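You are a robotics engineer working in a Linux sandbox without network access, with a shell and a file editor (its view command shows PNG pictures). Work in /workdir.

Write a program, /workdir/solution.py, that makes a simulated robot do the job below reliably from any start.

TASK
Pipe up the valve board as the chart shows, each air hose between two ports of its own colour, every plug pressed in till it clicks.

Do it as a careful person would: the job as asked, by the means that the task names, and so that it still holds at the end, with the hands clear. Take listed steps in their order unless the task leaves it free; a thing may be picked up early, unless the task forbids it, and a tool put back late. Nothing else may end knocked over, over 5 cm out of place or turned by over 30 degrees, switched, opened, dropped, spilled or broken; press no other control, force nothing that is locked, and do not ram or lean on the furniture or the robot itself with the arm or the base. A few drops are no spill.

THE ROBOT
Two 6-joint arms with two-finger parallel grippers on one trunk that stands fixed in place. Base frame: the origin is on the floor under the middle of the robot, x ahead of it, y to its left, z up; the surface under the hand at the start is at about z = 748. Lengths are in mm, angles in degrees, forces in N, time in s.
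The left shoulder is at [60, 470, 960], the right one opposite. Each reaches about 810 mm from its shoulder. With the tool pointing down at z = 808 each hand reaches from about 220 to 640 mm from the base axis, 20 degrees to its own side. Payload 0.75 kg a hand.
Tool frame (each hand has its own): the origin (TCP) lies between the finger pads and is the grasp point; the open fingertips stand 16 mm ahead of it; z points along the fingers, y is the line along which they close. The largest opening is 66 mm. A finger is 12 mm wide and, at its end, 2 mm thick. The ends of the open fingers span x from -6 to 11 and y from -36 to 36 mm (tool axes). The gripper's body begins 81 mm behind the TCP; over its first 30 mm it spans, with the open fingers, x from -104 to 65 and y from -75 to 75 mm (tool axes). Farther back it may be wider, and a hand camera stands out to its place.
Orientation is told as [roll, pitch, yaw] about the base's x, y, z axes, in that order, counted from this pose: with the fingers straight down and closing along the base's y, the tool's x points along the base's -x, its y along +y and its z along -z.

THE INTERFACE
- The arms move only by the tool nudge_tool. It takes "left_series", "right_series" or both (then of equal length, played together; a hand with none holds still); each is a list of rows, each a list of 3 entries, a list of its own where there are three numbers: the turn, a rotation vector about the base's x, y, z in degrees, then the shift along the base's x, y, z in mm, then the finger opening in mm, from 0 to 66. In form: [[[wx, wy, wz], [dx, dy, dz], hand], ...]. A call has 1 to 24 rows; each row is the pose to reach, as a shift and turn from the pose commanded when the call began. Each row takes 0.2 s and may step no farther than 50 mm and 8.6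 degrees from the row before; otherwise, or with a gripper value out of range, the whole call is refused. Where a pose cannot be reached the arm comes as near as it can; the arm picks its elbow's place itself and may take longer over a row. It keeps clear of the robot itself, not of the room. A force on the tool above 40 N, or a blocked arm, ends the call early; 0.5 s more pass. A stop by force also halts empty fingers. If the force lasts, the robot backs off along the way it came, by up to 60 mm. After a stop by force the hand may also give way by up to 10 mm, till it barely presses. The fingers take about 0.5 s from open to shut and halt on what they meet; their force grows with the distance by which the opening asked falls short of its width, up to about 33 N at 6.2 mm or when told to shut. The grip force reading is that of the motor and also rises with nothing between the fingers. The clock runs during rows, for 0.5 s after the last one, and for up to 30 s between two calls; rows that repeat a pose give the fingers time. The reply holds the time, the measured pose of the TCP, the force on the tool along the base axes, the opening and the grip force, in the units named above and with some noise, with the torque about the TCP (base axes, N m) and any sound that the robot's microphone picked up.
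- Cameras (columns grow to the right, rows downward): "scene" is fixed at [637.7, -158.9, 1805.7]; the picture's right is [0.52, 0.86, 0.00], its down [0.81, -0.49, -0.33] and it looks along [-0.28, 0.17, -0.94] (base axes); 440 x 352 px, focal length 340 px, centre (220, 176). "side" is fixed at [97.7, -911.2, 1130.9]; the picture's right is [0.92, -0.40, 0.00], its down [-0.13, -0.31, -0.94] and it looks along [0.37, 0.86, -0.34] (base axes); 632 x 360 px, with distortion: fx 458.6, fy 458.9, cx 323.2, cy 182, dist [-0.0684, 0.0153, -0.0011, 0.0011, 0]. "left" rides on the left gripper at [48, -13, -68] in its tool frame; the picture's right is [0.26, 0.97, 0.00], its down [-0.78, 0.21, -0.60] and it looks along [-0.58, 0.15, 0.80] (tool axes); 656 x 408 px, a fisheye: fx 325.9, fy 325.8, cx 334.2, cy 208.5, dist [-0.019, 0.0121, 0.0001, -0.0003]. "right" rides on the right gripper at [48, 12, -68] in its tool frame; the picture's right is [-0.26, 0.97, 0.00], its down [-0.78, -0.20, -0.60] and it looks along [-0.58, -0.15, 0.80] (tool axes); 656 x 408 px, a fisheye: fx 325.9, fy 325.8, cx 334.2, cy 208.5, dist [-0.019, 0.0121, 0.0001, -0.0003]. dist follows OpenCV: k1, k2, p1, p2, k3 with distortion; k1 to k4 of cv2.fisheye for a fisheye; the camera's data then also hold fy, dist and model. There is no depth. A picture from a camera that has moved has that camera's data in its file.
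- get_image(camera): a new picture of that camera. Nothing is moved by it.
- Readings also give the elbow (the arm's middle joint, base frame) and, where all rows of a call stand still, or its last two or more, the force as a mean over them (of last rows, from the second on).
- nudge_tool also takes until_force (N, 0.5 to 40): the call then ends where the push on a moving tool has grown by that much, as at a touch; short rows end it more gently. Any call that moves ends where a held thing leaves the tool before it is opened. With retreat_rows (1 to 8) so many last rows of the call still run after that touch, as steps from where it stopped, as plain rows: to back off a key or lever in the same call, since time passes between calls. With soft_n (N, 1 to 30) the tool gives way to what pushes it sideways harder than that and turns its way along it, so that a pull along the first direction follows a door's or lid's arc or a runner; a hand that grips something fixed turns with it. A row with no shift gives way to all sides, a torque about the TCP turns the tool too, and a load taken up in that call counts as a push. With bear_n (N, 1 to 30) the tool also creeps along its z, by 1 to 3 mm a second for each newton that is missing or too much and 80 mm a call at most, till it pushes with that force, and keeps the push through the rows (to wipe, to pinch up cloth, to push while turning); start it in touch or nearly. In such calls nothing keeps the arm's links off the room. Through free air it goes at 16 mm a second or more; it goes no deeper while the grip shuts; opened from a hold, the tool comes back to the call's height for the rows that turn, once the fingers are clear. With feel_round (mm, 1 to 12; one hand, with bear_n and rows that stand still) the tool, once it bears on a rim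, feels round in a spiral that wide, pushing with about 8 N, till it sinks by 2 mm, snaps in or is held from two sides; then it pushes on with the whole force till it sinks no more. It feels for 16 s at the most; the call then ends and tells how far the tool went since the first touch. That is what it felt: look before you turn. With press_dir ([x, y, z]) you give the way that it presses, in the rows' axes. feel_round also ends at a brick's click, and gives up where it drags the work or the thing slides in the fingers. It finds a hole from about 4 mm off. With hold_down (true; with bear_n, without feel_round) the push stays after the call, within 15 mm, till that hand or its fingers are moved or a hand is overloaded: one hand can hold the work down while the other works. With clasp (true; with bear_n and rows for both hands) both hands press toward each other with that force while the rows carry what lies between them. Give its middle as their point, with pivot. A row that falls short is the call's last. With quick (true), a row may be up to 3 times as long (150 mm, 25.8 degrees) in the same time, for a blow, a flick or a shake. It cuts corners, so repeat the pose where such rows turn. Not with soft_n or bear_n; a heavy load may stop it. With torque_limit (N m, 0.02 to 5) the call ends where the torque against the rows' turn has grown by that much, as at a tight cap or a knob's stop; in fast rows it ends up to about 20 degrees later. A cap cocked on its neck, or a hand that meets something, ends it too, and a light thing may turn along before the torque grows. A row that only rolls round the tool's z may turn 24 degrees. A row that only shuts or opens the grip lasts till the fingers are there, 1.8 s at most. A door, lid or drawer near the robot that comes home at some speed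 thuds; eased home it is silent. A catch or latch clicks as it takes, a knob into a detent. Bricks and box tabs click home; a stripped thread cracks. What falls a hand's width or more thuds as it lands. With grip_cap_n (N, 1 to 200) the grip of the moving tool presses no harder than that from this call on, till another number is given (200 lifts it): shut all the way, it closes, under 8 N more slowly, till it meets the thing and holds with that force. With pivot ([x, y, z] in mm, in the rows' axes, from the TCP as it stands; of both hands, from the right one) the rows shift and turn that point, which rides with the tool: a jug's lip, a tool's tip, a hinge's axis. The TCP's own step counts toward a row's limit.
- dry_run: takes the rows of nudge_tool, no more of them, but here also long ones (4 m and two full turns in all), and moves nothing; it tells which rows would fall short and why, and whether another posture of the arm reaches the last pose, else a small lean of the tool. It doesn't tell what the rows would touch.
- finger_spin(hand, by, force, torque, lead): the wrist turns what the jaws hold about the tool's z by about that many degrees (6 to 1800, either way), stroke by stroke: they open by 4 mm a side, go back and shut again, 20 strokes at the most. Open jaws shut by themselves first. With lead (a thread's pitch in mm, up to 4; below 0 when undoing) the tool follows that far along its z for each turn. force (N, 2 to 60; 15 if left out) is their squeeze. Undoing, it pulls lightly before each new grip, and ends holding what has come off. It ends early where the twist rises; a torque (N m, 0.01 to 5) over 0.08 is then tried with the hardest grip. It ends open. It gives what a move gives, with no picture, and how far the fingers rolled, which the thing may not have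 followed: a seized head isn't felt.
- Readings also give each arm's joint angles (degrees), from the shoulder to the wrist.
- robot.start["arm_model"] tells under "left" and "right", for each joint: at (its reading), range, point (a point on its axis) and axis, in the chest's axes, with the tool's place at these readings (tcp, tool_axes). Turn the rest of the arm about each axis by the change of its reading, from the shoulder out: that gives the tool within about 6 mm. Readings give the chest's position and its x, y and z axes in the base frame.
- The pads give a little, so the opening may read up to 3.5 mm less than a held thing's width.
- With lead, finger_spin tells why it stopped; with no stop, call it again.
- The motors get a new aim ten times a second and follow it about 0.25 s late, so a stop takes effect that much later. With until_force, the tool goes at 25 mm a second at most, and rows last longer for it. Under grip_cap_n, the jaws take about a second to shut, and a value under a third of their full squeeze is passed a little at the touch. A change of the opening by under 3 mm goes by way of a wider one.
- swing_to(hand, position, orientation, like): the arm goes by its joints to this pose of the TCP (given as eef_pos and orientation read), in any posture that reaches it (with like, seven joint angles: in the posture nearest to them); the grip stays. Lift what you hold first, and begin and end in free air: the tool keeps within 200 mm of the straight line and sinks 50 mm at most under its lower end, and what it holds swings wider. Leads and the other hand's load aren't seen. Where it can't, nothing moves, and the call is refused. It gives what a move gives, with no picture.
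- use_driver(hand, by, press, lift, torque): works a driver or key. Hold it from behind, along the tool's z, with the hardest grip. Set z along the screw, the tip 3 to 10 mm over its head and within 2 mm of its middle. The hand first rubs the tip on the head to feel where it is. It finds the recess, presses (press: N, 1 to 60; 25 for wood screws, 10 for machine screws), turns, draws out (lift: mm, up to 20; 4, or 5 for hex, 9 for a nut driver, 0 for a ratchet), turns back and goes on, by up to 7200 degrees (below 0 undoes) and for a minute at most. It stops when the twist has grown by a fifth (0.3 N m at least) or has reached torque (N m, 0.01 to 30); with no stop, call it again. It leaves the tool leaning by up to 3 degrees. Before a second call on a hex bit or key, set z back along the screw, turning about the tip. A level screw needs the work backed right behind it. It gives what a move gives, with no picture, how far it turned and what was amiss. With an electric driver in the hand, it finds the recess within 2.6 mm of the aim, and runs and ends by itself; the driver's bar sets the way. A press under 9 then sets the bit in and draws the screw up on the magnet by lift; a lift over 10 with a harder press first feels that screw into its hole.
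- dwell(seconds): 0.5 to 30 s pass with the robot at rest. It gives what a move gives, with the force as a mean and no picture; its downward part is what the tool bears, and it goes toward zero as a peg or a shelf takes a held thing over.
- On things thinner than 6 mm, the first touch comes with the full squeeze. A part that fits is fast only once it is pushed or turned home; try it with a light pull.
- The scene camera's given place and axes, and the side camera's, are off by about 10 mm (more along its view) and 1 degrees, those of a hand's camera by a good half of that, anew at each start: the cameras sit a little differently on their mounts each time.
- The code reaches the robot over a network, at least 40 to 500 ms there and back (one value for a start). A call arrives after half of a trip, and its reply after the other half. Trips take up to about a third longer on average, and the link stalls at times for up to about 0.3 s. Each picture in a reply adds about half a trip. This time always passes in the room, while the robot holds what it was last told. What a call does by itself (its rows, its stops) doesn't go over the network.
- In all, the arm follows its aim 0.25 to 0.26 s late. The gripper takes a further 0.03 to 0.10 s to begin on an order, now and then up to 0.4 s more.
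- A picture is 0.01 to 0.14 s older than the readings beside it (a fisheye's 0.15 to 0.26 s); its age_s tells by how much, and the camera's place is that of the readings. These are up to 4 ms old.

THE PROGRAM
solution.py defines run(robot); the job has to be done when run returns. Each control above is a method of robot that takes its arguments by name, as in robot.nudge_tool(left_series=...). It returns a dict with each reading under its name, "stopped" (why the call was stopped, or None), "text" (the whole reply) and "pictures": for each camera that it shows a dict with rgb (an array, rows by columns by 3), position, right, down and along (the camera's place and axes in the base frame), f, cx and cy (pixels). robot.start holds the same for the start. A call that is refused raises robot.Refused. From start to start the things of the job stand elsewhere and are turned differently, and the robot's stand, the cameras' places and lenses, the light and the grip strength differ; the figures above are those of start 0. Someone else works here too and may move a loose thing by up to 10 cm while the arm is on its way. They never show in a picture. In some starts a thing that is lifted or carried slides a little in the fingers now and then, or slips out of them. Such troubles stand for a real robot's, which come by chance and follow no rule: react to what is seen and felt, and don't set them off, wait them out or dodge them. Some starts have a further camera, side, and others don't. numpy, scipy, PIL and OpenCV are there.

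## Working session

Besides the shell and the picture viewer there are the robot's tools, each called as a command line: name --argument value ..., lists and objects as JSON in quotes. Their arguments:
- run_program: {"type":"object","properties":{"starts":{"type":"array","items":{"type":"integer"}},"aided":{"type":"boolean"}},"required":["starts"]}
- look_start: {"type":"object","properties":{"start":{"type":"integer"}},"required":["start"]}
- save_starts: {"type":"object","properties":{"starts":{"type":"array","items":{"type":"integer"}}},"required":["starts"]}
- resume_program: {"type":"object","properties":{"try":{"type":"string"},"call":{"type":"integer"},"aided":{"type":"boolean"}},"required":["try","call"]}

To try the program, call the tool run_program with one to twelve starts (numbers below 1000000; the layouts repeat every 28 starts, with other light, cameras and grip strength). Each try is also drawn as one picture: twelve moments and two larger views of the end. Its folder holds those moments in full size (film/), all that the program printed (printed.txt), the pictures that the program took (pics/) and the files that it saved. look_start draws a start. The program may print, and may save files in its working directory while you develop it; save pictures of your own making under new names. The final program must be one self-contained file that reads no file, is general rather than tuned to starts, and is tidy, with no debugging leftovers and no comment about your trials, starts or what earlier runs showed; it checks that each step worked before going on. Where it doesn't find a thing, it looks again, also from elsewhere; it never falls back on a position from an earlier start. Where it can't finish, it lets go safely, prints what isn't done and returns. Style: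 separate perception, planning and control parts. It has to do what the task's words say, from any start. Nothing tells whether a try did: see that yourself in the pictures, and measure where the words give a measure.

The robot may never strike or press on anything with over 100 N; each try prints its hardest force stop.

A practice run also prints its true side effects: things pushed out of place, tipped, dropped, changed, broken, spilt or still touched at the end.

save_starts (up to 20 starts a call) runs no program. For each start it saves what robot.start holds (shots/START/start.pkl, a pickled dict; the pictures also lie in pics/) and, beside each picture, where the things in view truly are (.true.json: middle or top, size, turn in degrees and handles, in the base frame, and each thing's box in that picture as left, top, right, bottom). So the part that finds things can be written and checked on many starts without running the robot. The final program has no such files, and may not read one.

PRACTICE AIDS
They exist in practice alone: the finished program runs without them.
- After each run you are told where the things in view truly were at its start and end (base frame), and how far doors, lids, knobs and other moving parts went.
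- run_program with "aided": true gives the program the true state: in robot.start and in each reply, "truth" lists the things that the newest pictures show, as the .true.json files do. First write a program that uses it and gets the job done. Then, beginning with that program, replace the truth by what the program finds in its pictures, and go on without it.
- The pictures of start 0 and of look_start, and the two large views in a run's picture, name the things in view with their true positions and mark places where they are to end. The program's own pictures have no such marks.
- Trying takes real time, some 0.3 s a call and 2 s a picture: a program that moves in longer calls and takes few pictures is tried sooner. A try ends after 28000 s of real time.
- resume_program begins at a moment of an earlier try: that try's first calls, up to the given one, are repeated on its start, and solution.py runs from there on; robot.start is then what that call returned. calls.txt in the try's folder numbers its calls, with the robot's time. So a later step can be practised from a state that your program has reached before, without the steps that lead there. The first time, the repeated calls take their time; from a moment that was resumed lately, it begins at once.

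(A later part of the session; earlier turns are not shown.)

```bash
cd /workdir && cat src/a_geometry.py
```

```text
"""Pipe up the valve board: plug each air hose into the two ports that the chart gives for it.

Lengths are in mm, angles in degrees, forces in N.  The parts of this file:
  geometry    rotations, the cameras, the arms' kinematics
  perception  the board and the self-calibration on it, the chart, hoses and plugs
  planning    grasps, insertion poses and paths that keep clear of the room
  control     moving an arm, and the skills built on that
  the job     which hose goes where, and in which order
"""
import itertools

import cv2
import numpy as np
from scipy.interpolate import interp1d
from scipy.spatial.transform import Rotation

# ======================================================================================
# Geometry
# ======================================================================================

UP = np.array([0.0, 0.0, 1.0])
SIDES = ("left", "right")


def unit(v):
    v = np.asarray(v, float)
    return v / (np.linalg.norm(v, axis=-1, keepdims=True) + 1e-12)


def rot(vector):
    """The rotation matrix of a rotation vector."""
    return cv2.Rodrigues(np.radians(np.asarray(vector, float)))[0]


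def rotvec(matrix):
    return Rotation.from_matrix(matrix).as_rotvec(degrees=True)


def rot_between(a, b):
    """The smallest rotation that takes direction a to direction b."""
    axis = np.cross(a, b)
    return rot(unit(axis) * np.degrees(np.arctan2(np.linalg.norm(axis), np.dot(a, b))))


def angle_between(a, b):
    return np.degrees(np.arccos(np.clip(np.sum(unit(a) * unit(b), axis=-1), -1, 1)))


def wrap(angle):
    return (angle + 180.0) % 360.0 - 180.0


def heading(azimuth):
    return np.array([np.cos(np.radians(azimuth)), np.sin(np.radians(azimuth)), 0.0])


def azimuth_of(v):
    return np.degrees(np.arctan2(v[1], v[0]))


def tool_axes(azimuth, elevation, camera_up):
    """Axes of a tool that points toward the azimuth, so many degrees below the horizontal."""
    s, c = np.sin(np.radians(elevation)), np.cos(np.radians(elevation))
    z = heading(azimuth) * c - UP * s
    x = (heading(azimuth) * s + UP * c) * (1 if camera_up else -1)
    return np.column_stack([x, np.cross(z, x), z])


def read_pose(reply, side):
    turn = Rotation.from_euler("xyz", reply[side + "_orientation"], degrees=True).as_matrix()
    return np.array(reply[side + "_eef_pos"], float), turn @ np.diag([-1.0, 1.0, -1.0])


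def least_squares(residuals, x, priors, rounds=3, scale=1.0):
    """Robust Gauss-Newton; the last so many residuals are priors and keep their full weight."""
    x = np.array(x, float)
    for _ in range(rounds):
        r = residuals(x)
        jacobian = np.array([(residuals(x + 1e-3 * e) - r) / 1e-3 for e in np.eye(len(x))]).T
        weight = 1 / (1 + (r / scale) ** 2)
        weight[len(r) - priors:] = 1
        x -= np.linalg.solve(jacobian.T @ (jacobian * weight[:, None]), jacobian.T @ (weight * r))
    return x


class Camera:
    """A hand camera's fisheye picture, with the place from which it was taken."""

    def __init__(self, picture):
        self.rgb = picture["rgb"]
        self.p = np.array(picture["position"], float)
        u, _, vt = np.linalg.svd(np.array([picture["right"], picture["down"], picture["along"]], float).T)
        self.R = u @ vt
        self.f = np.array([picture["f"], picture["fy"]], float)
        self.centre = np.array([picture["cx"], picture["cy"]], float)
        self.dist = np.array(picture["dist"][:4], float)
        self.cache = {}

    def placed(self, p, R):
        other = Camera.__new__(Camera)
        other.__dict__.update(self.__dict__, p=p, R=R)
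        return other

    def _stretch(self, angle):
        k, a = self.dist, angle * angle
        return 1 + a * (k[0] + a * (k[1] + a * (k[2] + a * k[3])))

    def project(self, points):
        v = (np.asarray(points, float) - self.p) @ self.R
        r = np.hypot(v[..., 0], v[..., 1]) + 1e-9
        angle = np.arctan2(r, v[..., 2])
        return v[..., :2] * (angle * self._stretch(angle) / r)[..., None] * self.f + self.centre

    def ray(self, pixels):
        m = (np.asarray(pixels, float) - self.centre) / self.f
        r = np.linalg.norm(m, axis=-1) + 1e-12
        angle = r
        for _ in range(5):
            angle = r / self._stretch(angle)
        return np.concatenate([m * (np.sin(angle) / r)[..., None], np.cos(angle)[..., None]], -1) @ self.R.T

    def at_height(self, pixels, z):
        ray = self.ray(pixels)
        return self.p + ray * ((z - self.p[2]) / ray[..., 2])[..., None]

    def shows(self, pixels, margin=4):
        rows, columns = self.rgb.shape[:2]
        u, v = pixels[..., 0], pixels[..., 1]
        in_lens = np.linalg.norm((pixels - self.centre) / self.f, axis=-1) < 1.02
        return (u > margin) & (u < columns - margin) & (v > margin) & (v < rows - margin) & in_lens

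    def sample(self, image, points):
        """The image's values where the points (rows by columns by 3) appear."""
        pixels = self.project(points).astype(np.float32)
        return cv2.remap(image, pixels[..., 0], pixels[..., 1], cv2.INTER_LINEAR)


class Kinematics:
    """A six-joint arm with a spherical wrist, from the model that the robot gives."""

    def __init__(self, start, side):
        model = start["arm_model"][side]
        self.side = side
        self.live = [i for i, (low, high) in enumerate(model["range"]) if high > low]
        self.limits = np.array(model["range"], float)[self.live]
        chest = np.array(start["chest position"], float)
        u, _, vt = np.linalg.svd(np.array(model["tool_axes"], float).T)
        self.tcp, self.axes = np.array(model["tcp"]) + chest, u @ vt
        self.pivots = np.array(model["point"], float)[self.live] + chest
        self.hinges = unit(np.array(model["axis"], float)[self.live])
        self.tcp, self.axes, self.pivots, self.hinges = self.chain(-np.array(model["at"])[self.live])

    def chain(self, q):
        """The tool's place and axes, and each joint's point and axis."""
        R, t, pivots, hinges = np.eye(3), np.zeros(3), [], []
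        for pivot, hinge, angle in zip(self.pivots, self.hinges, q):
            pivots.append(R @ pivot + t)
            hinges.append(R @ hinge)
            turn = rot(hinge * angle)
            t, R = t + R @ (pivot - turn @ pivot), R @ turn
        return R @ self.tcp + t, R @ self.axes, np.array(pivots), np.array(hinges)

    def pose(self, q):
        return self.chain(q)[:2]

    def jacobian(self, q):
        p, _, pivots, hinges = self.chain(q)
        return np.vstack([np.radians(np.cross(hinges, p - pivots)).T, hinges.T])

    def refine(self, q, p, R, rounds=3, trust=0.02):
        """The joint angles near q that give this pose; trust weighs q against the pose."""
        weight = np.array([1, 1, 1, 3, 3, 3.0])
        first = q = np.array(q, float)
        for _ in range(rounds):
            p1, R1 = self.pose(q)
            error = np.r_[p - p1, rotvec(R @ R1.T)] * weight
            J = self.jacobian(q) * weight[:, None]
            q = q + np.linalg.solve(J.T @ J + trust ** 2 * np.eye(6), J.T @ error + trust ** 2 * (first - q))
        return q

    def measured(self, reply):
        """Joint angles that agree best with both the joint and the pose readings."""
        q = np.array(reply[self.side + "_joint angles"], float)[self.live]
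        return self.refine(q, *read_pose(reply, self.side), rounds=1, trust=2.0)

    def solutions(self, p, R, margin=4.0):
        """All elbow-up joint angles that give this pose and keep a margin to the joints' limits."""
        base, shoulder, elbow, _, wrist, _ = self.pivots
        turn = R @ self.axes.T
        target = p + turn @ (wrist - self.tcp)
        ahead = np.cross(self.hinges[1], UP)
        q1 = wrap(azimuth_of(target - base) - azimuth_of(ahead)) * np.sign(self.hinges[0][2])
        upper, fore = [complex(v @ ahead, v[2]) for v in (elbow - shoulder, wrist - elbow)]
        reach = complex(np.hypot(*(target - base)[:2]), target[2] - shoulder[2])
        cosine = (abs(reach) ** 2 - abs(upper) ** 2 - abs(fore) ** 2) / (2 * abs(upper) * abs(fore))
        if abs(cosine) > 1:
            return []
        q3 = np.angle(fore / upper) + np.arccos(cosine)
        q2 = np.angle((upper + fore * np.exp(-1j * q3)) / reach)
        arm = np.r_[q1, np.degrees([q2, q3])]
        for hinge, angle in zip(self.hinges, arm):
            turn = rot(hinge * angle).T @ turn
        roll, pitch = self.hinges[3], self.hinges[4]
        frame = np.column_stack([roll, pitch, np.cross(roll, pitch)])
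        m = frame.T @ turn @ frame
        a, b, c = np.degrees([np.arctan2(m[1, 0], -m[2, 0]), np.arccos(np.clip(m[0, 0], -1, 1)),
                              np.arctan2(m[0, 1], m[0, 2])])
        sense = np.sign(roll @ self.hinges[5])
        found = [np.r_[arm, wrap(a + half), pitched, wrap(sense * (c + half))] for half, pitched in ((0, b), (180, -b))]
        return [q for q in found if self.allows(q, margin)]

    def allows(self, q, margin=0.0):
        return bool(np.all(q > self.limits[:, 0] + margin) and np.all(q < self.limits[:, 1] - margin))
```

```bash
cd /workdir && cat src/b_board.py
```

```text
# ======================================================================================
# Perception: the board, and the arms' calibration on it
# ======================================================================================

# The ports' mouths in the board's own axes, from the middle port of the valve block.
PORTS = {
    "P": (0, 132, "red"), "1A": (0, 88, "blue"), "1B": (0, 44, "yellow"), "2A": (0, 0, "blue"),
    "2B": (0, -44, "yellow"), "3A": (0, -88, "blue"), "3B": (0, -132, "yellow"),
    "DOOR A": (-115, 143, "blue"), "DOOR B": (-115, 67, "yellow"),
    "CLAMP A": (-115, -37, "blue"), "CLAMP B": (-115, -113, "yellow"),
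    "REGULATOR": (-198, 105.2, "red"), "SHUTTLE A": (-198, 3, "blue"), "SHUTTLE B": (-198, -73, "yellow"),
}
PORT_PLACE = {name: np.array([x, y, 0.0]) for name, (x, y, _) in PORTS.items()}
PORT_COLOUR = {name: colour for name, (_, _, colour) in PORTS.items()}
COLOURS = ("red", "blue", "yellow")
CAP_PROFILE = ((0, 6.6), (-1.1, 7.45), (-2.8, 7.6), (-4.4, 6.4))  # height and radius of a port's cap
BORE_RADIUS = 4.0
PORT_HEIGHT = 55.0  # over the table
ROUGH_TABLE_Z = 740.0


def tints(rgb):
    """How much of each hose colour every pixel holds."""
    r, g, b = np.moveaxis(rgb.astype(np.float32), -1, 0)
    return {"red": r - np.maximum(g, b),
            "yellow": np.minimum(r, 1.15 * g) - b - 2 * np.maximum(0, 0.75 * r - g),
            "blue": b - np.maximum(r, 0.5 * (r + g)) - 2 * np.maximum(0, g - b)}


def colour_maps(camera, colour):
    """A picture's tint in this colour: as it is, and as a share of the brightness."""
    if colour not in camera.cache:
        smooth = cv2.GaussianBlur(camera.rgb.astype(np.float32), (0, 0), 0.6)
        for name, tint in tints(smooth).items():
            camera.cache[name] = tint, np.clip(tint / (smooth.max(axis=2) + 20), 0, 0.45)
    return camera.cache[colour]


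def ground_grid(low, high, z, scale):
    """Points of a level plane, so many to the mm; rows run along x and columns along y."""
    x, y = np.meshgrid(np.arange(low[0], high[0], 1 / scale), np.arange(low[1], high[1], 1 / scale), indexing="ij")
    return np.stack([x, y, np.full_like(x, z)], axis=-1)


def circle(centre, axis, radius, count=32):
    u = unit(np.cross(axis, [0.6, 0.8, 0] if abs(axis[2]) > 0.7 else UP))
    angles = np.arange(count) * 2 * np.pi / count
    return centre + radius * (np.outer(np.cos(angles), u) + np.outer(np.sin(angles), np.cross(axis, u)))


def cap_points(port):
    return np.vstack([circle(port + height * UP, UP, radius) for height, radius in CAP_PROFILE])


def outline(camera, points, count):
    """Evenly spaced points on the outline of a convex body, with their outward normals in the picture."""
    pixels = camera.project(points)
    hull = cv2.convexHull(pixels.astype(np.float32), returnPoints=False).ravel()
    hull = np.r_[hull, hull[0]]
    along = np.r_[0, np.cumsum(np.linalg.norm(np.diff(pixels[hull], axis=0), axis=1))]

    def at(s):
        return np.stack([np.interp(s % along[-1], along, points[hull, k]) for k in range(3)], axis=1)

    s = np.arange(count) * along[-1] / count
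    tangent = unit(camera.project(at(s + 1)) - camera.project(at(s - 1)))
    normal = np.c_[tangent[:, 1], -tangent[:, 0]]
    pixels = camera.project(at(s))
    return at(s), normal * np.sign(np.sum((pixels - pixels.mean(axis=0)) * normal))


def falling_edges(image, pixels, normals, reach):
    """How far along each normal the image falls most steeply, and by how much."""
    steps = np.arange(-reach - 1, reach + 1.01, 0.5)
    line = pixels[:, None] + normals[:, None] * steps[None, :, None]
    across = np.c_[-normals[:, 1], normals[:, 0]][:, None]
    values = np.mean([cv2.remap(image, (line + k * across).astype(np.float32), None, cv2.INTER_LINEAR,
                                borderMode=cv2.BORDER_REPLICATE) for k in (-0.7, 0, 0.7)], axis=0)
    fall, steps = values[:, :-2] - values[:, 2:], steps[1:-1]
    best = np.argmax((fall * np.exp(-0.5 * (steps / reach) ** 2))[:, 1:-1], axis=1) + 1
    before, peak, after = [fall[np.arange(len(fall)), best + k] for k in (-1, 0, 1)]
    return steps[best] + 0.5 * np.clip(0.5 * (before - after) / np.minimum(before - 2 * peak + after, -1e-6), -1, 1), peak


def find_board(camera):
    """The board's origin and turn, from the coloured rings in a view from above; None if it isn't seen."""
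    scale, z = 1.5, ROUGH_TABLE_Z + PORT_HEIGHT
    grid = ground_grid((180, -340), (760, 340), z, scale)
    top = camera.sample(camera.rgb, grid)
    dy, dx = np.mgrid[-16:17, -16:17] / scale
    radius, angle = np.hypot(dx, dy), np.arctan2(dy, dx)
    marks = []
    for colour, tint in tints(top).items():
        share = np.clip(tint / (top.max(axis=2) + 25.0), 0, 0.5).astype(np.float32)

        def mean_over(mask):
            return cv2.filter2D(share, -1, (mask / mask.sum()).astype(np.float32))

        ring = np.min([mean_over((radius > 4.2) & (radius < 6.3) & (np.cos(angle - a) > 0.5))
                       for a in np.arange(4) * np.pi / 2], axis=0)
        score = ring - mean_over(radius < 2.6)
        peaks = (score == cv2.dilate(score, np.ones((13, 13)))) & (score > 0.05)
        marks += [(s, colour, complex(*p[:2])) for s, p in zip(score[peaks], grid[peaks])]
    marks = sorted(marks, key=lambda mark: -mark[0])[:30]
    if len(marks) < 4:
        return None
    seen = np.array([mark[2] for mark in marks])
    model = np.array([complex(x, y) for x, y, _ in PORTS.values()])
    alike = np.array([[colour == mark[1] for mark in marks] for colour in PORT_COLOUR.values()])
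    best_score, best = 3.5, None
    for (i, a), (j, b) in itertools.combinations(zip(*np.nonzero(alike)), 2):
        if abs(model[i] - model[j]) < 70:
            continue
        factor = (seen[a] - seen[b]) / (model[i] - model[j])
        if abs(np.angle(factor)) > 0.6 or not 0.85 < abs(factor) < 1.15:
            continue
        placed = seen[a] + factor * (model - model[i])
        miss = np.where(alike, np.abs(placed[:, None] - seen), 1e3).min(axis=1)
        score = np.maximum(0, 1 - (miss / 10) ** 2).sum()
        if score > best_score:
            origin = placed.mean() - model.mean() * factor / abs(factor)
            best_score, best = score, np.array([origin.real, origin.imag, z, np.degrees(np.angle(factor))])
    return best


def cap_candidates(camera, port, colour, reach):
    """The pixels near a port's expected place where a cap of its colour may be, with their scores."""
    pixels = camera.project(cap_points(port))
    centre = pixels.mean(axis=0)
    half, reach = int(np.abs(pixels - centre).max() * 1.5) + 3, int(reach)
    if half > 80 or not camera.shows(centre, -reach / 2):
        return []

    def fill(outline_pixels, value):
        cv2.fillConvexPoly(mask, cv2.convexHull(((outline_pixels - centre + half) * 16).astype(np.int32)), value, shift=4)

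    mask = np.zeros((2 * half + 1, 2 * half + 1), np.uint8)
    fill(pixels, 1)
    band = cv2.dilate(mask, cv2.getStructuringElement(cv2.MORPH_ELLIPSE, (2 * max(2, half // 4) + 1,) * 2)) - mask
    fill(camera.project(circle(port, UP, BORE_RADIUS)), 0)
    template = (mask / max(1, mask.sum()) - band / band.sum()).astype(np.float32)
    shift = np.float32([[1, 0, half + reach - centre[0]], [0, 1, half + reach - centre[1]]])
    patch = cv2.warpAffine(colour_maps(camera, colour)[1], shift, (2 * (half + reach) + 1,) * 2)
    score = cv2.matchTemplate(patch, template, cv2.TM_CCORR)
    peaks = (score == cv2.dilate(score, np.ones((9, 9)))) & (score > 0.12)
    found = [(score[i, j], camera.project(port) + [j - reach, i - reach]) for i, j in zip(*np.nonzero(peaks))]
    return sorted(found, key=lambda item: -item[0])[:3]


def measure_cap(camera, port, colour, pixel):
    """The pixel of a port's mouth, from its cap's edges near the given pixel; None if they are poor."""
    rim, rim_normals = outline(camera, cap_points(port), 24)
    bore, bore_normals = outline(camera, circle(port, UP, BORE_RADIUS), 12)
    offsets = camera.project(np.vstack([rim, bore])) - camera.project(port)
    normals = np.vstack([rim_normals, -bore_normals])
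    for reach in (3, 2):
        off, fall = falling_edges(colour_maps(camera, colour)[0], pixel + offsets, normals, reach)
        strength = np.clip(fall / max(np.percentile(fall, 75), 5), 0, 1) ** 1.5 * camera.shows(pixel + offsets)
        weight = strength
        for _ in range(3):
            rows = normals * weight[:, None]
            shift = np.linalg.solve(rows.T @ rows + 0.05 * np.eye(2), rows.T @ (off * weight))
            weight = strength / np.sqrt(1 + ((off - normals @ shift) / 0.8) ** 2)
        pixel = pixel + shift
    return pixel if np.linalg.eigvalsh(rows.T @ rows)[0] > 2.5 else None


class Calibration:
    """A Kalman filter for the board's place, each arm's joint offsets and each hand camera's seat."""

    BOARD_SPREAD = (25, 25, 8, 4)
    # Six joint offsets, the camera's shift and turn, the arm's foot's shift and lean.
    ARM_SPREAD = (0.8, 0.5, 0.6, 2.0, 1.8, 1.8, 4, 4, 9, 0.5, 0.5, 0.5, 1.5, 1.5, 1.0, 0.3, 0.3)
    JITTER = (0.3, 0.3, 0.3, 0.08, 0.08, 0.08)  # of a camera's pose, from one picture to the next

    def __init__(self, start, kinematics):
        self.kinematics = kinematics
        self.x = np.zeros(38)
        self.cov = np.diag(np.r_[self.BOARD_SPREAD, self.ARM_SPREAD, self.ARM_SPREAD] ** 2)
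        self.slots = {"left": np.arange(4, 21), "right": np.arange(21, 38)}
        self.seats = {}
        for side in SIDES:
            camera, (p, R) = Camera(start["pictures"][side]), read_pose(start, side)
            self.seats[side] = R.T @ (camera.p - p), R.T @ camera.R

    def set_board(self, board):
        self.x[:4] = board
        self.cov[:4, :] = self.cov[:, :4] = 0
        self.cov[:4, :4] = np.diag(np.square(self.BOARD_SPREAD))

    @property
    def table_z(self):
        return self.x[2] - PORT_HEIGHT

    def from_board(self, points, x=None):
        x = self.x if x is None else x
        return x[:3] + np.asarray(points, float) @ rot(UP * x[3]).T

    def to_board(self, points):
        return (np.asarray(points, float) - self.x[:3]) @ rot(UP * self.x[3])

    def port(self, name):
        return self.from_board(PORT_PLACE[name])

    def _foot(self, side, x):
        error, shoulder = x[self.slots[side][12:]], self.kinematics[side].pivots[1]
        lean = rot([error[3], error[4], 0])
        return shoulder + error[:3] - lean @ shoulder, lean

    def tool(self, side, q, x=None):
        """The tool's true place and axes at these joint readings."""
        x = self.x if x is None else x
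        p, R = self.kinematics[side].pose(q + x[self.slots[side][:6]])
        shift, lean = self._foot(side, x)
        return shift + lean @ p, lean @ R

    def readings_for(self, side, p, R, near=None):
        """The joint readings at which the tool truly has this pose: all there are, or the one near some."""
        shift, lean = self._foot(side, self.x)
        kinematics, offsets = self.kinematics[side], self.x[self.slots[side][:6]]
        p, R = lean.T @ (p - shift), lean.T @ R
        if near is not None:
            return kinematics.refine(near + offsets, p, R) - offsets
        return [q - offsets for q in kinematics.solutions(p, R, margin=0) if kinematics.allows(q - offsets, 4)]

    def seat(self, side, x=None):
        """A hand camera's true place and axes in its tool's frame."""
        error = (self.x if x is None else x)[self.slots[side][6:12]]
        p, R = self.seats[side]
        return p + R @ error[:3], R @ rot(error[3:])

    def view(self, side, picture, q):
        """A hand camera's picture, placed where it truly was taken; q is about the arm's reading then."""
        camera, (p, R) = Camera(picture), self.seats[side]
        axes = camera.R @ R.T
        camera.side, camera.q = side, self.kinematics[side].refine(q, camera.p - axes @ p, axes, rounds=2, trust=0.5)
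        return self.place(camera)

    def place(self, camera, x=None, jitter=np.zeros(6)):
        p, R = self.tool(camera.side, camera.q, x)
        seat_p, seat_R = self.seat(camera.side, x)
        camera = camera.placed(p + R @ seat_p + jitter[:3], rot(jitter[3:]) @ R @ seat_R)
        axes = camera.R @ seat_R.T
        camera.tool = camera.p - axes @ seat_p, axes
        return camera

    def _predict(self, camera, names, x):
        """The ports' pixels, and how they vary with the filter's state and with the picture's jitter."""
        places = np.array([PORT_PLACE[name] for name in names])

        def pixels(state, jitter=np.zeros(6)):
            return self.place(camera, state, jitter).project(self.from_board(places, state))

        centre, by_state = pixels(x), np.zeros((len(names), 2, len(x)))
        for i in np.r_[0:4, self.slots[camera.side]]:
            by_state[..., i] = (pixels(x + 1e-3 * np.eye(len(x))[i]) - centre) / 1e-3
        by_jitter = np.stack([(pixels(x, 1e-2 * j) - centre) / 1e-2 for j in np.diag(self.JITTER)], axis=-1)
        return centre, by_state, by_jitter

    def _match(self, camera, names):
        """The ports whose caps are seen in places that one correction explains, with their pixels."""
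        camera = self.place(camera)
        names = [n for n in names if unit(self.port(n) - camera.p) @ camera.R[:, 2] > 0.3]
        if not names:
            return {}
        centre, by_state, by_jitter = self._predict(camera, names, self.x)
        spread = np.concatenate([by_state @ np.linalg.cholesky(self.cov), 2 * by_jitter], axis=-1)
        found = [(k, score, pixel) for k, name in enumerate(names) for score, pixel in cap_candidates(
            camera, self.port(name), PORT_COLOUR[name], min(70, 4 + 2.5 * np.linalg.norm(spread[k], 2)))]
        if not found:
            return {}
        index, score, pixel = map(np.array, zip(*found))
        tolerance = np.array([1.5 + 400 / np.linalg.norm(self.port(names[k]) - camera.p) for k in index])
        spread, miss = spread[index] / tolerance[:, None, None], (pixel - centre[index]) / tolerance[:, None]
        best_support, best = 0.0, []
        seeds = [[i] for i in range(len(index))]
        seeds += [[i, j] for i, j in itertools.combinations(range(len(index)), 2) if index[i] != index[j]]
        for members in seeds:
            for gate in (3, 1.5, 1):
                rows = 2 * spread[members].reshape(-1, spread.shape[-1])
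                change = rows.T @ np.linalg.solve(rows @ rows.T + np.eye(len(rows)), 2 * miss[members].ravel())
                error = np.linalg.norm(spread @ change - miss, axis=1)
                members = [i for i in np.nonzero(error < gate)[0] if error[i] == error[index == index[i]].min()]
                if not members:
                    break
            support = np.sum(np.minimum(score[members] / 0.3, 1) * (1 - 0.5 * error[members] ** 2)) - 0.05 * change @ change
            if support > best_support:
                best_support, best = support, members
        return {names[index[i]]: pixel[i] for i in best}

    def _correct(self, camera, seen):
        """The state and covariance that follow from these ports' pixels, and the picture's own jitter."""
        names, pixels = list(seen), np.array(list(seen.values()))
        distance = np.linalg.norm(np.array([self.port(name) for name in names]) - camera.p, axis=1)
        variance = np.repeat(0.3 ** 2 + (45 / distance) ** 2, 2)
        x, doubt = self.x, np.ones(len(variance))
        for _ in range(3):
            centre, by_state, by_jitter = self._predict(camera, names, x)
            H, G = by_state.reshape(-1, len(x)), by_jitter.reshape(-1, 6)
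            innovation = (pixels - centre).ravel() + H @ (x - self.x)
            inverse = np.linalg.inv(H @ self.cov @ H.T + G @ G.T + np.diag(variance * doubt))
            x = self.x + self.cov @ H.T @ inverse @ innovation
            doubt = 1 + (variance * doubt * (inverse @ innovation)) ** 2 / variance / 2
        cov = self.cov - self.cov @ H.T @ inverse @ H @ self.cov
        return x, (cov + cov.T) / 2, G.T @ inverse @ innovation * self.JITTER

    def learn(self, camera, names):
        """Updates the filter on these open ports; returns the picture placed anew, with the ports that it showed."""
        seen = self._match(camera, names)
        if seen:
            x, _, jitter = self._correct(camera, seen)
            seen = {name: measure_cap(self.place(camera, x, jitter), self.from_board(PORT_PLACE[name], x),
                                      PORT_COLOUR[name], pixel) for name, pixel in seen.items()}
            seen = {name: pixel for name, pixel in seen.items() if pixel is not None}
        unsure = np.sqrt(np.diag(self.cov)[self.slots[camera.side][:6]]).max() > 1.2
        jitter = np.zeros(6)
        if len(seen) >= (4 if unsure else 1):
            self.x, self.cov, jitter = self._correct(camera, seen)
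        else:
            seen = {}
        camera = self.place(camera, self.x, jitter)
        camera.ports = list(seen)
        return camera
```

```bash
cd /workdir && cat src/c_plugs.py
```

```text
# ======================================================================================
# Perception: plugs and hoses
# ======================================================================================

# Places along a plug's axis, from the middle of its coloured barrel toward its tip.
TIP_END, COLLAR_END, BARREL_END, FERRULE_END = 28.0, 16.0, 10.0, -15.5
BARREL_RADIUS, TIP_RADIUS, HOSE_RADIUS = 7.0, 3.0, 3.0
HOSE_LENGTH = 390.0

# Spots on and beside a plug: group, place along the axis, place across it, the plug's radius there.
PLUG_SPOTS = np.array(
    [(0, s, t, 7) for s in (-7, -2.5, 2.5, 7) for t in (-5, -2, 2, 5)]
    + [(1, s, t, 0) for s in (-7, 0, 7) for t in (-9.5, 9.5)]
    + [(2, 13, t, 7) for t in (-4, 0, 4)] + [(2, s, 0, 3) for s in (20, 25)]
    + [(3, -13, t, 4) for t in (-1.5, 1.5)]
    + [(4, s, 0, 3) for s in (-19, -23, -27)]
    + [(5, s, t, 0) for s in (-19, -25) for t in (-6, 6)], float)


class Plug:
    """A plug's estimated pose: its barrel's middle, the direction of its tip, and their covariance."""

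    def __init__(self, colour, centre, axis, cov=None, score=0.0):
        self.colour, self.centre, self.axis, self.score = colour, np.array(centre, float), unit(axis), score
        self.cov = np.zeros((6, 6)) if cov is None else cov

    @property
    def tip(self):
        return self.centre + TIP_END * self.axis

    def blurred(self, mm, degrees):
        spread = np.r_[np.broadcast_to(mm, 3), np.radians(np.broadcast_to(degrees, 3))]
        return Plug(self.colour, self.centre, self.axis, self.cov + np.diag(spread ** 2), self.score)

    def moved(self, p, R):
        """This plug, given in a frame that has this place and these axes, in the outer frame."""
        both = np.kron(np.eye(2), R)
        return Plug(self.colour, p + R @ self.centre, R @ self.axis, both @ self.cov @ both.T, self.score)

    def within(self, p, R):
        return self.moved(-R.T @ p, R.T)


def unhidden(camera, points):
    """Which points the picture shows, past the hand's own wedge-shaped fingers."""
    p, R = camera.tool
    eye, rays = (camera.p - p) @ R, (points - camera.p) @ R
    shown = camera.shows(camera.project(points), 2)
    for sign in (1, -1):
        faces = np.array([(0, 0, 1), (0, 0, -1), (-1, 0, 0.1), (1, 0, 0.235), (0, -sign, 0), (0, sign, 0.33)])
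        limits = np.array([16, 60, 3.6, 11.8, -camera.width / 2 - 1, camera.width / 2 + 8.3])
        slopes = rays @ faces.T + 1e-9
        crossings = (limits - faces @ eye) / slopes
        shown &= np.where(slopes < 0, crossings, 0).max(axis=-1) > np.where(slopes > 0, crossings, 1).min(axis=-1)
    return shown


def colourness(camera, colour):
    """1 where a pixel clearly has the hose's colour, 0 where it clearly hasn't."""
    if (colour, "sure") not in camera.cache:
        camera.cache[colour, "sure"] = np.clip((colour_maps(camera, colour)[1] - 0.13) / 0.22, 0, 1)
    return camera.cache[colour, "sure"]


def view_frame(camera, centre, axis):
    """The directions square to a plug's axis that lie across the view, and toward the camera."""
    across = unit(np.cross(axis, centre - camera.p))
    return across, np.cross(axis, across)


def plug_scores(camera, colour, centres, axes):
    """How well the picture's colours agree with plugs in these poses, at most 1."""
    group, s, t, radius = PLUG_SPOTS.T
    across, toward = view_frame(camera, centres, axes)
    local = np.array([s, t, np.sqrt(np.maximum(radius ** 2 - t ** 2, 0))]).T
    points = centres[:, None] + local @ np.stack([axes, across, toward], axis=1)
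    values, seen = camera.sample(colourness(camera, colour), points), unhidden(camera, points)
    members = (group[:, None] == np.arange(6)) / np.bincount(group.astype(int))
    weight, unseen = seen @ members, np.array([0, 0.15, 0.15, 0.15, 0.6, 0.15])
    barrel, beside, steel, ferrule, hose, by_hose = (((values * seen) @ members + 0.05 * unseen) / (weight + 0.05)).T
    shape = (1 - beside) * (1 - steel) * (1 - 0.4 * ferrule) * (0.5 + 0.5 * hose * (1 - by_hose))
    return barrel ** 2 * shape * np.minimum(weight[:, 0] / 0.6, 1)


def plug_edges(camera, centre, axis):
    """Points on a plug's visible edges, the directions out across them, and which are edges of its colour."""
    across, toward = view_frame(camera, centre, axis)
    height, ahead = (camera.p - centre) @ toward, (camera.p - centre) @ axis
    rows = []

    def sides(radius, places, coloured):
        lean = radius / max(height, 2 * radius)
        rows.extend((s, k * radius * np.sqrt(1 - lean ** 2), radius * lean, 0, k, coloured) for s in places for k in (-1, 1))

    def ring(s, radius, near, out, places, coloured):
        rows.extend((s, t, (1 if near else -1) * np.sqrt(radius ** 2 - t ** 2), out, 0, coloured) for t in places)

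    sides(BARREL_RADIUS - 0.07, np.linspace(-8, 8.5, 10), 1)
    ring(BARREL_END, BARREL_RADIUS, True, 1, np.linspace(-5.5, 5.5, 9), 1)
    ring(0.3 - BARREL_END, BARREL_RADIUS - 0.4, ahead > -BARREL_END, -1, (-5.4, -4.6, 4.6, 5.4), 1)
    if ahead < 0.5 * height:
        ring(FERRULE_END, HOSE_RADIUS + 0.3, True, 1, (-1.5, 0, 1.5), 1)
    sides(BARREL_RADIUS - 0.2, (12, 14), 0)
    ring(COLLAR_END - 0.3, BARREL_RADIUS - 0.2, ahead < COLLAR_END, 1, (-5.4, -4.4, 4.4, 5.4), 0)
    if ahead > -0.8 * height:
        sides(TIP_RADIUS - 0.1, (20, 22.5, 25), 0)
        ring(TIP_END - 0.9, TIP_RADIUS - 0.8, ahead < TIP_END, 1, (-1.2, 0, 1.2), 0)
    rows, frame = np.array(rows, float), np.array([axis, across, toward])
    return centre + rows[:, :3] @ frame, rows[:, 3:5] @ frame[:2], rows[:, 5] > 0


def contrast_edges(rgb, pixels, normals, reach):
    """How far along each normal the picture changes most steeply, and by how much."""
    found = [falling_edges(image, pixels, normals, reach) for image in (rgb, -rgb)]
    first = found[0][1] * np.exp(-0.5 * (found[0][0] / reach) ** 2) > found[1][1] * np.exp(-0.5 * (found[1][0] / reach) ** 2)
    return np.where(first, found[0], found[1])


def fit_plug(camera, prior, first=None, reaches=(3.0, 2.0, 1.2, 0.8, 0.7)):
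    """Updates a plug's pose on its edges in a picture; first is where to begin, if not at the prior."""
    first = first or prior
    x0, x = np.r_[prior.centre, prior.axis], np.r_[first.centre, first.axis]
    knowledge = np.linalg.inv(prior.cov)
    (tint, share), grey = colour_maps(camera, prior.colour), brightness(camera)
    for reach in reaches:
        points, out, coloured = plug_edges(camera, x[:3], x[3:])
        pixels = camera.project(points)
        scale = camera.f[0] / np.linalg.norm(x[:3] - camera.p)
        normals = unit(camera.project(points + out) - pixels)
        span = float(np.clip(np.round(reach * scale), 2, 12))
        off, fall = np.where(coloured, falling_edges(tint if reach < 1 else 200 * share, pixels, normals, span),
                             contrast_edges(grey, pixels, normals, span))
        seen = unhidden(camera, points)
        usual = np.where(coloured, max(np.percentile(fall[coloured], 50), 4), 16)
        strength = np.clip(fall / usual, 0, 1) ** 2 * seen * np.where(coloured, 1, 0.5 * (reach < 1.5))
        arms, normals3 = points - x[:3], np.stack([np.sum((camera.project(points + 0.1 * e) - pixels) * normals, axis=1) * 10
                                                   for e in np.eye(3)], axis=1)
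        # A change of the axis turns the plug about its barrel's middle.
        jacobian = np.c_[normals3, np.cross(np.cross(arms, normals3), x[3:])]
        step, sigma = np.zeros(6), 0.45 + 0.05 * scale
        for gate in (span, 2 * sigma, 1.5 * sigma):
            weight = strength / sigma ** 2 / (1 + ((off - jacobian @ step) / gate) ** 2) ** 2
            information = knowledge + jacobian.T @ (jacobian * weight[:, None])
            step = np.linalg.solve(information, jacobian.T @ (weight * off) + knowledge @ (x0 - x))
        x = np.r_[x[:3] + step[:3], unit(x[3:] + step[3:])]
    agrees = np.minimum(strength * 4, 1) * (np.abs(off - jacobian @ step) < 2 * sigma)
    rim = agrees[coloured].sum() / max(seen[coloured].sum(), 16)
    steel = (agrees[~coloured].sum() + 1) / (seen[~coloured].sum() + 2)
    score = plug_scores(camera, prior.colour, x[None, :3], x[None, 3:])[0] * rim * (0.6 + 0.4 * steel)
    return Plug(prior.colour, x[:3], x[3:], np.linalg.inv(information), score)


def track_plug(camera, prior):
    """Updates a plug's pose on a picture in which it may lie some millimetres from where it is expected."""
    across, _ = view_frame(camera, prior.centre, prior.axis)
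    ray = unit(prior.centre - camera.p)
    steps = np.array(list(itertools.product(np.arange(-8, 8.1, 2), np.arange(-8, 8.1, 2), (-10, 0, 10))))
    centres = prior.centre + steps[:, :2] @ [across, np.cross(ray, across)]
    axes = unit(prior.axis + np.outer(np.radians(steps[:, 2]), across))
    best = np.argmax(plug_scores(camera, prior.colour, centres, axes) - 0.003 * np.abs(steps).sum(axis=1))
    return fit_plug(camera, prior, Plug(prior.colour, centres[best], axes[best]))


def brightness(camera):
    if "grey" not in camera.cache:
        camera.cache["grey"] = cv2.GaussianBlur(camera.rgb.astype(np.float32) @ np.float32([0.5, 0.1, 0.4]), (0, 0), 0.6)
    return camera.cache["grey"]


def find_plugs(camera, colour, allowed):
    """The plugs of this colour in a picture, the clearest first; allowed tells which places are of interest."""
    mask = cv2.morphologyEx((colourness(camera, colour) > 0.5).astype(np.uint8), cv2.MORPH_CLOSE, np.ones((3, 3)))
    thickness = cv2.GaussianBlur(cv2.distanceTransform(mask, cv2.DIST_L2, 5), (0, 0), 1.0)
    rows, columns = np.nonzero((thickness == cv2.dilate(thickness, np.ones((7, 7)))) & (thickness > 2.8))
    turn, tilt, shift, size = np.array(list(itertools.product(
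        np.radians(np.arange(0, 360, 15)), np.radians([-40, 0, 40]), (-3, 0, 3), (0.72, 0.86, 1)))).T
    guesses = []
    for row, column in zip(rows, columns):
        ray, distance = camera.ray([column, row]), BARREL_RADIUS * camera.f[0] / (thickness[row, column] + 0.3)
        if not allowed(camera.p + np.outer((0.72, 0.86, 1, 1.1), ray) * distance).any():
            continue
        u = unit(np.cross(ray, camera.R[:, 1]))
        axes = (np.outer(np.cos(turn), u) + np.outer(np.sin(turn), np.cross(ray, u))) * np.cos(tilt)[:, None] + np.outer(np.sin(tilt), ray)
        centres = camera.p + np.outer(size * distance, ray) + shift[:, None] * axes
        scores = plug_scores(camera, colour, centres, axes)
        best = np.argmax(scores)
        guesses.append(Plug(colour, centres[best], axes[best], score=scores[best]))
    plugs = []
    for guess in sorted(guesses, key=lambda plug: -plug.score)[:12]:
        if guess.score > 0.3:
            plug = fit_plug(camera, guess.blurred(0.2 * np.linalg.norm(guess.centre - camera.p), 25))
            if plug.score > 0.3 and allowed(plug.centre[None])[0]:
                plugs.append(plug)
    plugs.sort(key=lambda plug: -plug.score)
    return [plug for i, plug in enumerate(plugs) if all(
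        np.linalg.norm(np.cross(other.centre - camera.p, unit(plug.centre - camera.p))) > 9 for other in plugs[:i])]


def side_by_side(plugs, reach=12.0):
    """The plugs, without the poorer sightings of one and the same."""
    plugs = sorted(plugs, key=lambda plug: -plug.score)
    return [plug for i, plug in enumerate(plugs) if all(np.linalg.norm(other.centre - plug.centre) > reach for other in plugs[:i])]


def lying_plugs(cameras, table_z, allowed):
    """The plugs that lie on the table or on other hoses, from some views."""
    found = []
    for camera, colour in itertools.product(cameras, COLOURS):
        def low(points):
            rays = unit(points - camera.p)
            return (np.abs(points[:, 2] - table_z - 10) < 45) & allowed(camera.p + rays * (table_z + 8 - camera.p[2]) / rays[:, 2:])

        for plug in find_plugs(camera, colour, low):
            level = Plug(colour, camera.at_height(camera.project(plug.centre), table_z + 8), plug.axis * [1, 1, 0])
            found.append(fit_plug(camera, level.blurred((6, 6, 3), (15, 15, 6))))
    return side_by_side([plug for plug in found if plug.score > 0.25])


def table_maps(cameras, grid):
    """For each hose colour, where it lies on the table; each spot is taken from the nearest view that shows it."""
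    nearness = np.array([unhidden(camera, grid) / np.linalg.norm(grid - camera.p, axis=-1) for camera in cameras])
    best = np.argmax(nearness, axis=0)
    return {colour: (np.choose(best, [camera.sample(colourness(camera, colour), grid) for camera in cameras]) > 0.45)
            & (nearness.max(axis=0) > 0) for colour in COLOURS}


def judge_plugs(plugs, maps, corner):
    """Notes for each lying plug the room beside it, and whether its hose runs uncovered to another plug."""
    def at(image, plug, along, across):
        s, t = np.meshgrid(along, across, indexing="ij")
        cells = plug.centre[:2] - corner + s[..., None] * plug.axis[:2] + t[..., None] * unit(np.cross(UP, plug.axis))[:2]
        cells = np.clip(np.round(cells).astype(int), 0, np.array(image.shape) - 1)
        return image[cells[..., 0], cells[..., 1]]

    labels = {colour: cv2.connectedComponents(cv2.morphologyEx(seen.astype(np.uint8), cv2.MORPH_CLOSE, np.ones((3, 3))))[1]
              for colour, seen in maps.items()}
    pieces = [(plug.colour, np.bincount(at(labels[plug.colour], plug, np.arange(-24, -17), np.arange(-3, 4)).ravel(),
                                        minlength=2)[1:].argmax()) for plug in plugs]
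    taken = np.any(list(maps.values()), axis=0)
    for plug, piece in zip(plugs, pieces):
        offsets = np.arange(9.5, 24)
        blocked = sum(at(taken, plug, np.arange(-12, 11), sign * offsets).sum(axis=0) > 2 for sign in (1, -1))
        plug.room = offsets[np.argmax(blocked > 0)] - BARREL_RADIUS if blocked.any() else 17.0
        plug.uncovered = pieces.count(piece) > 1
```

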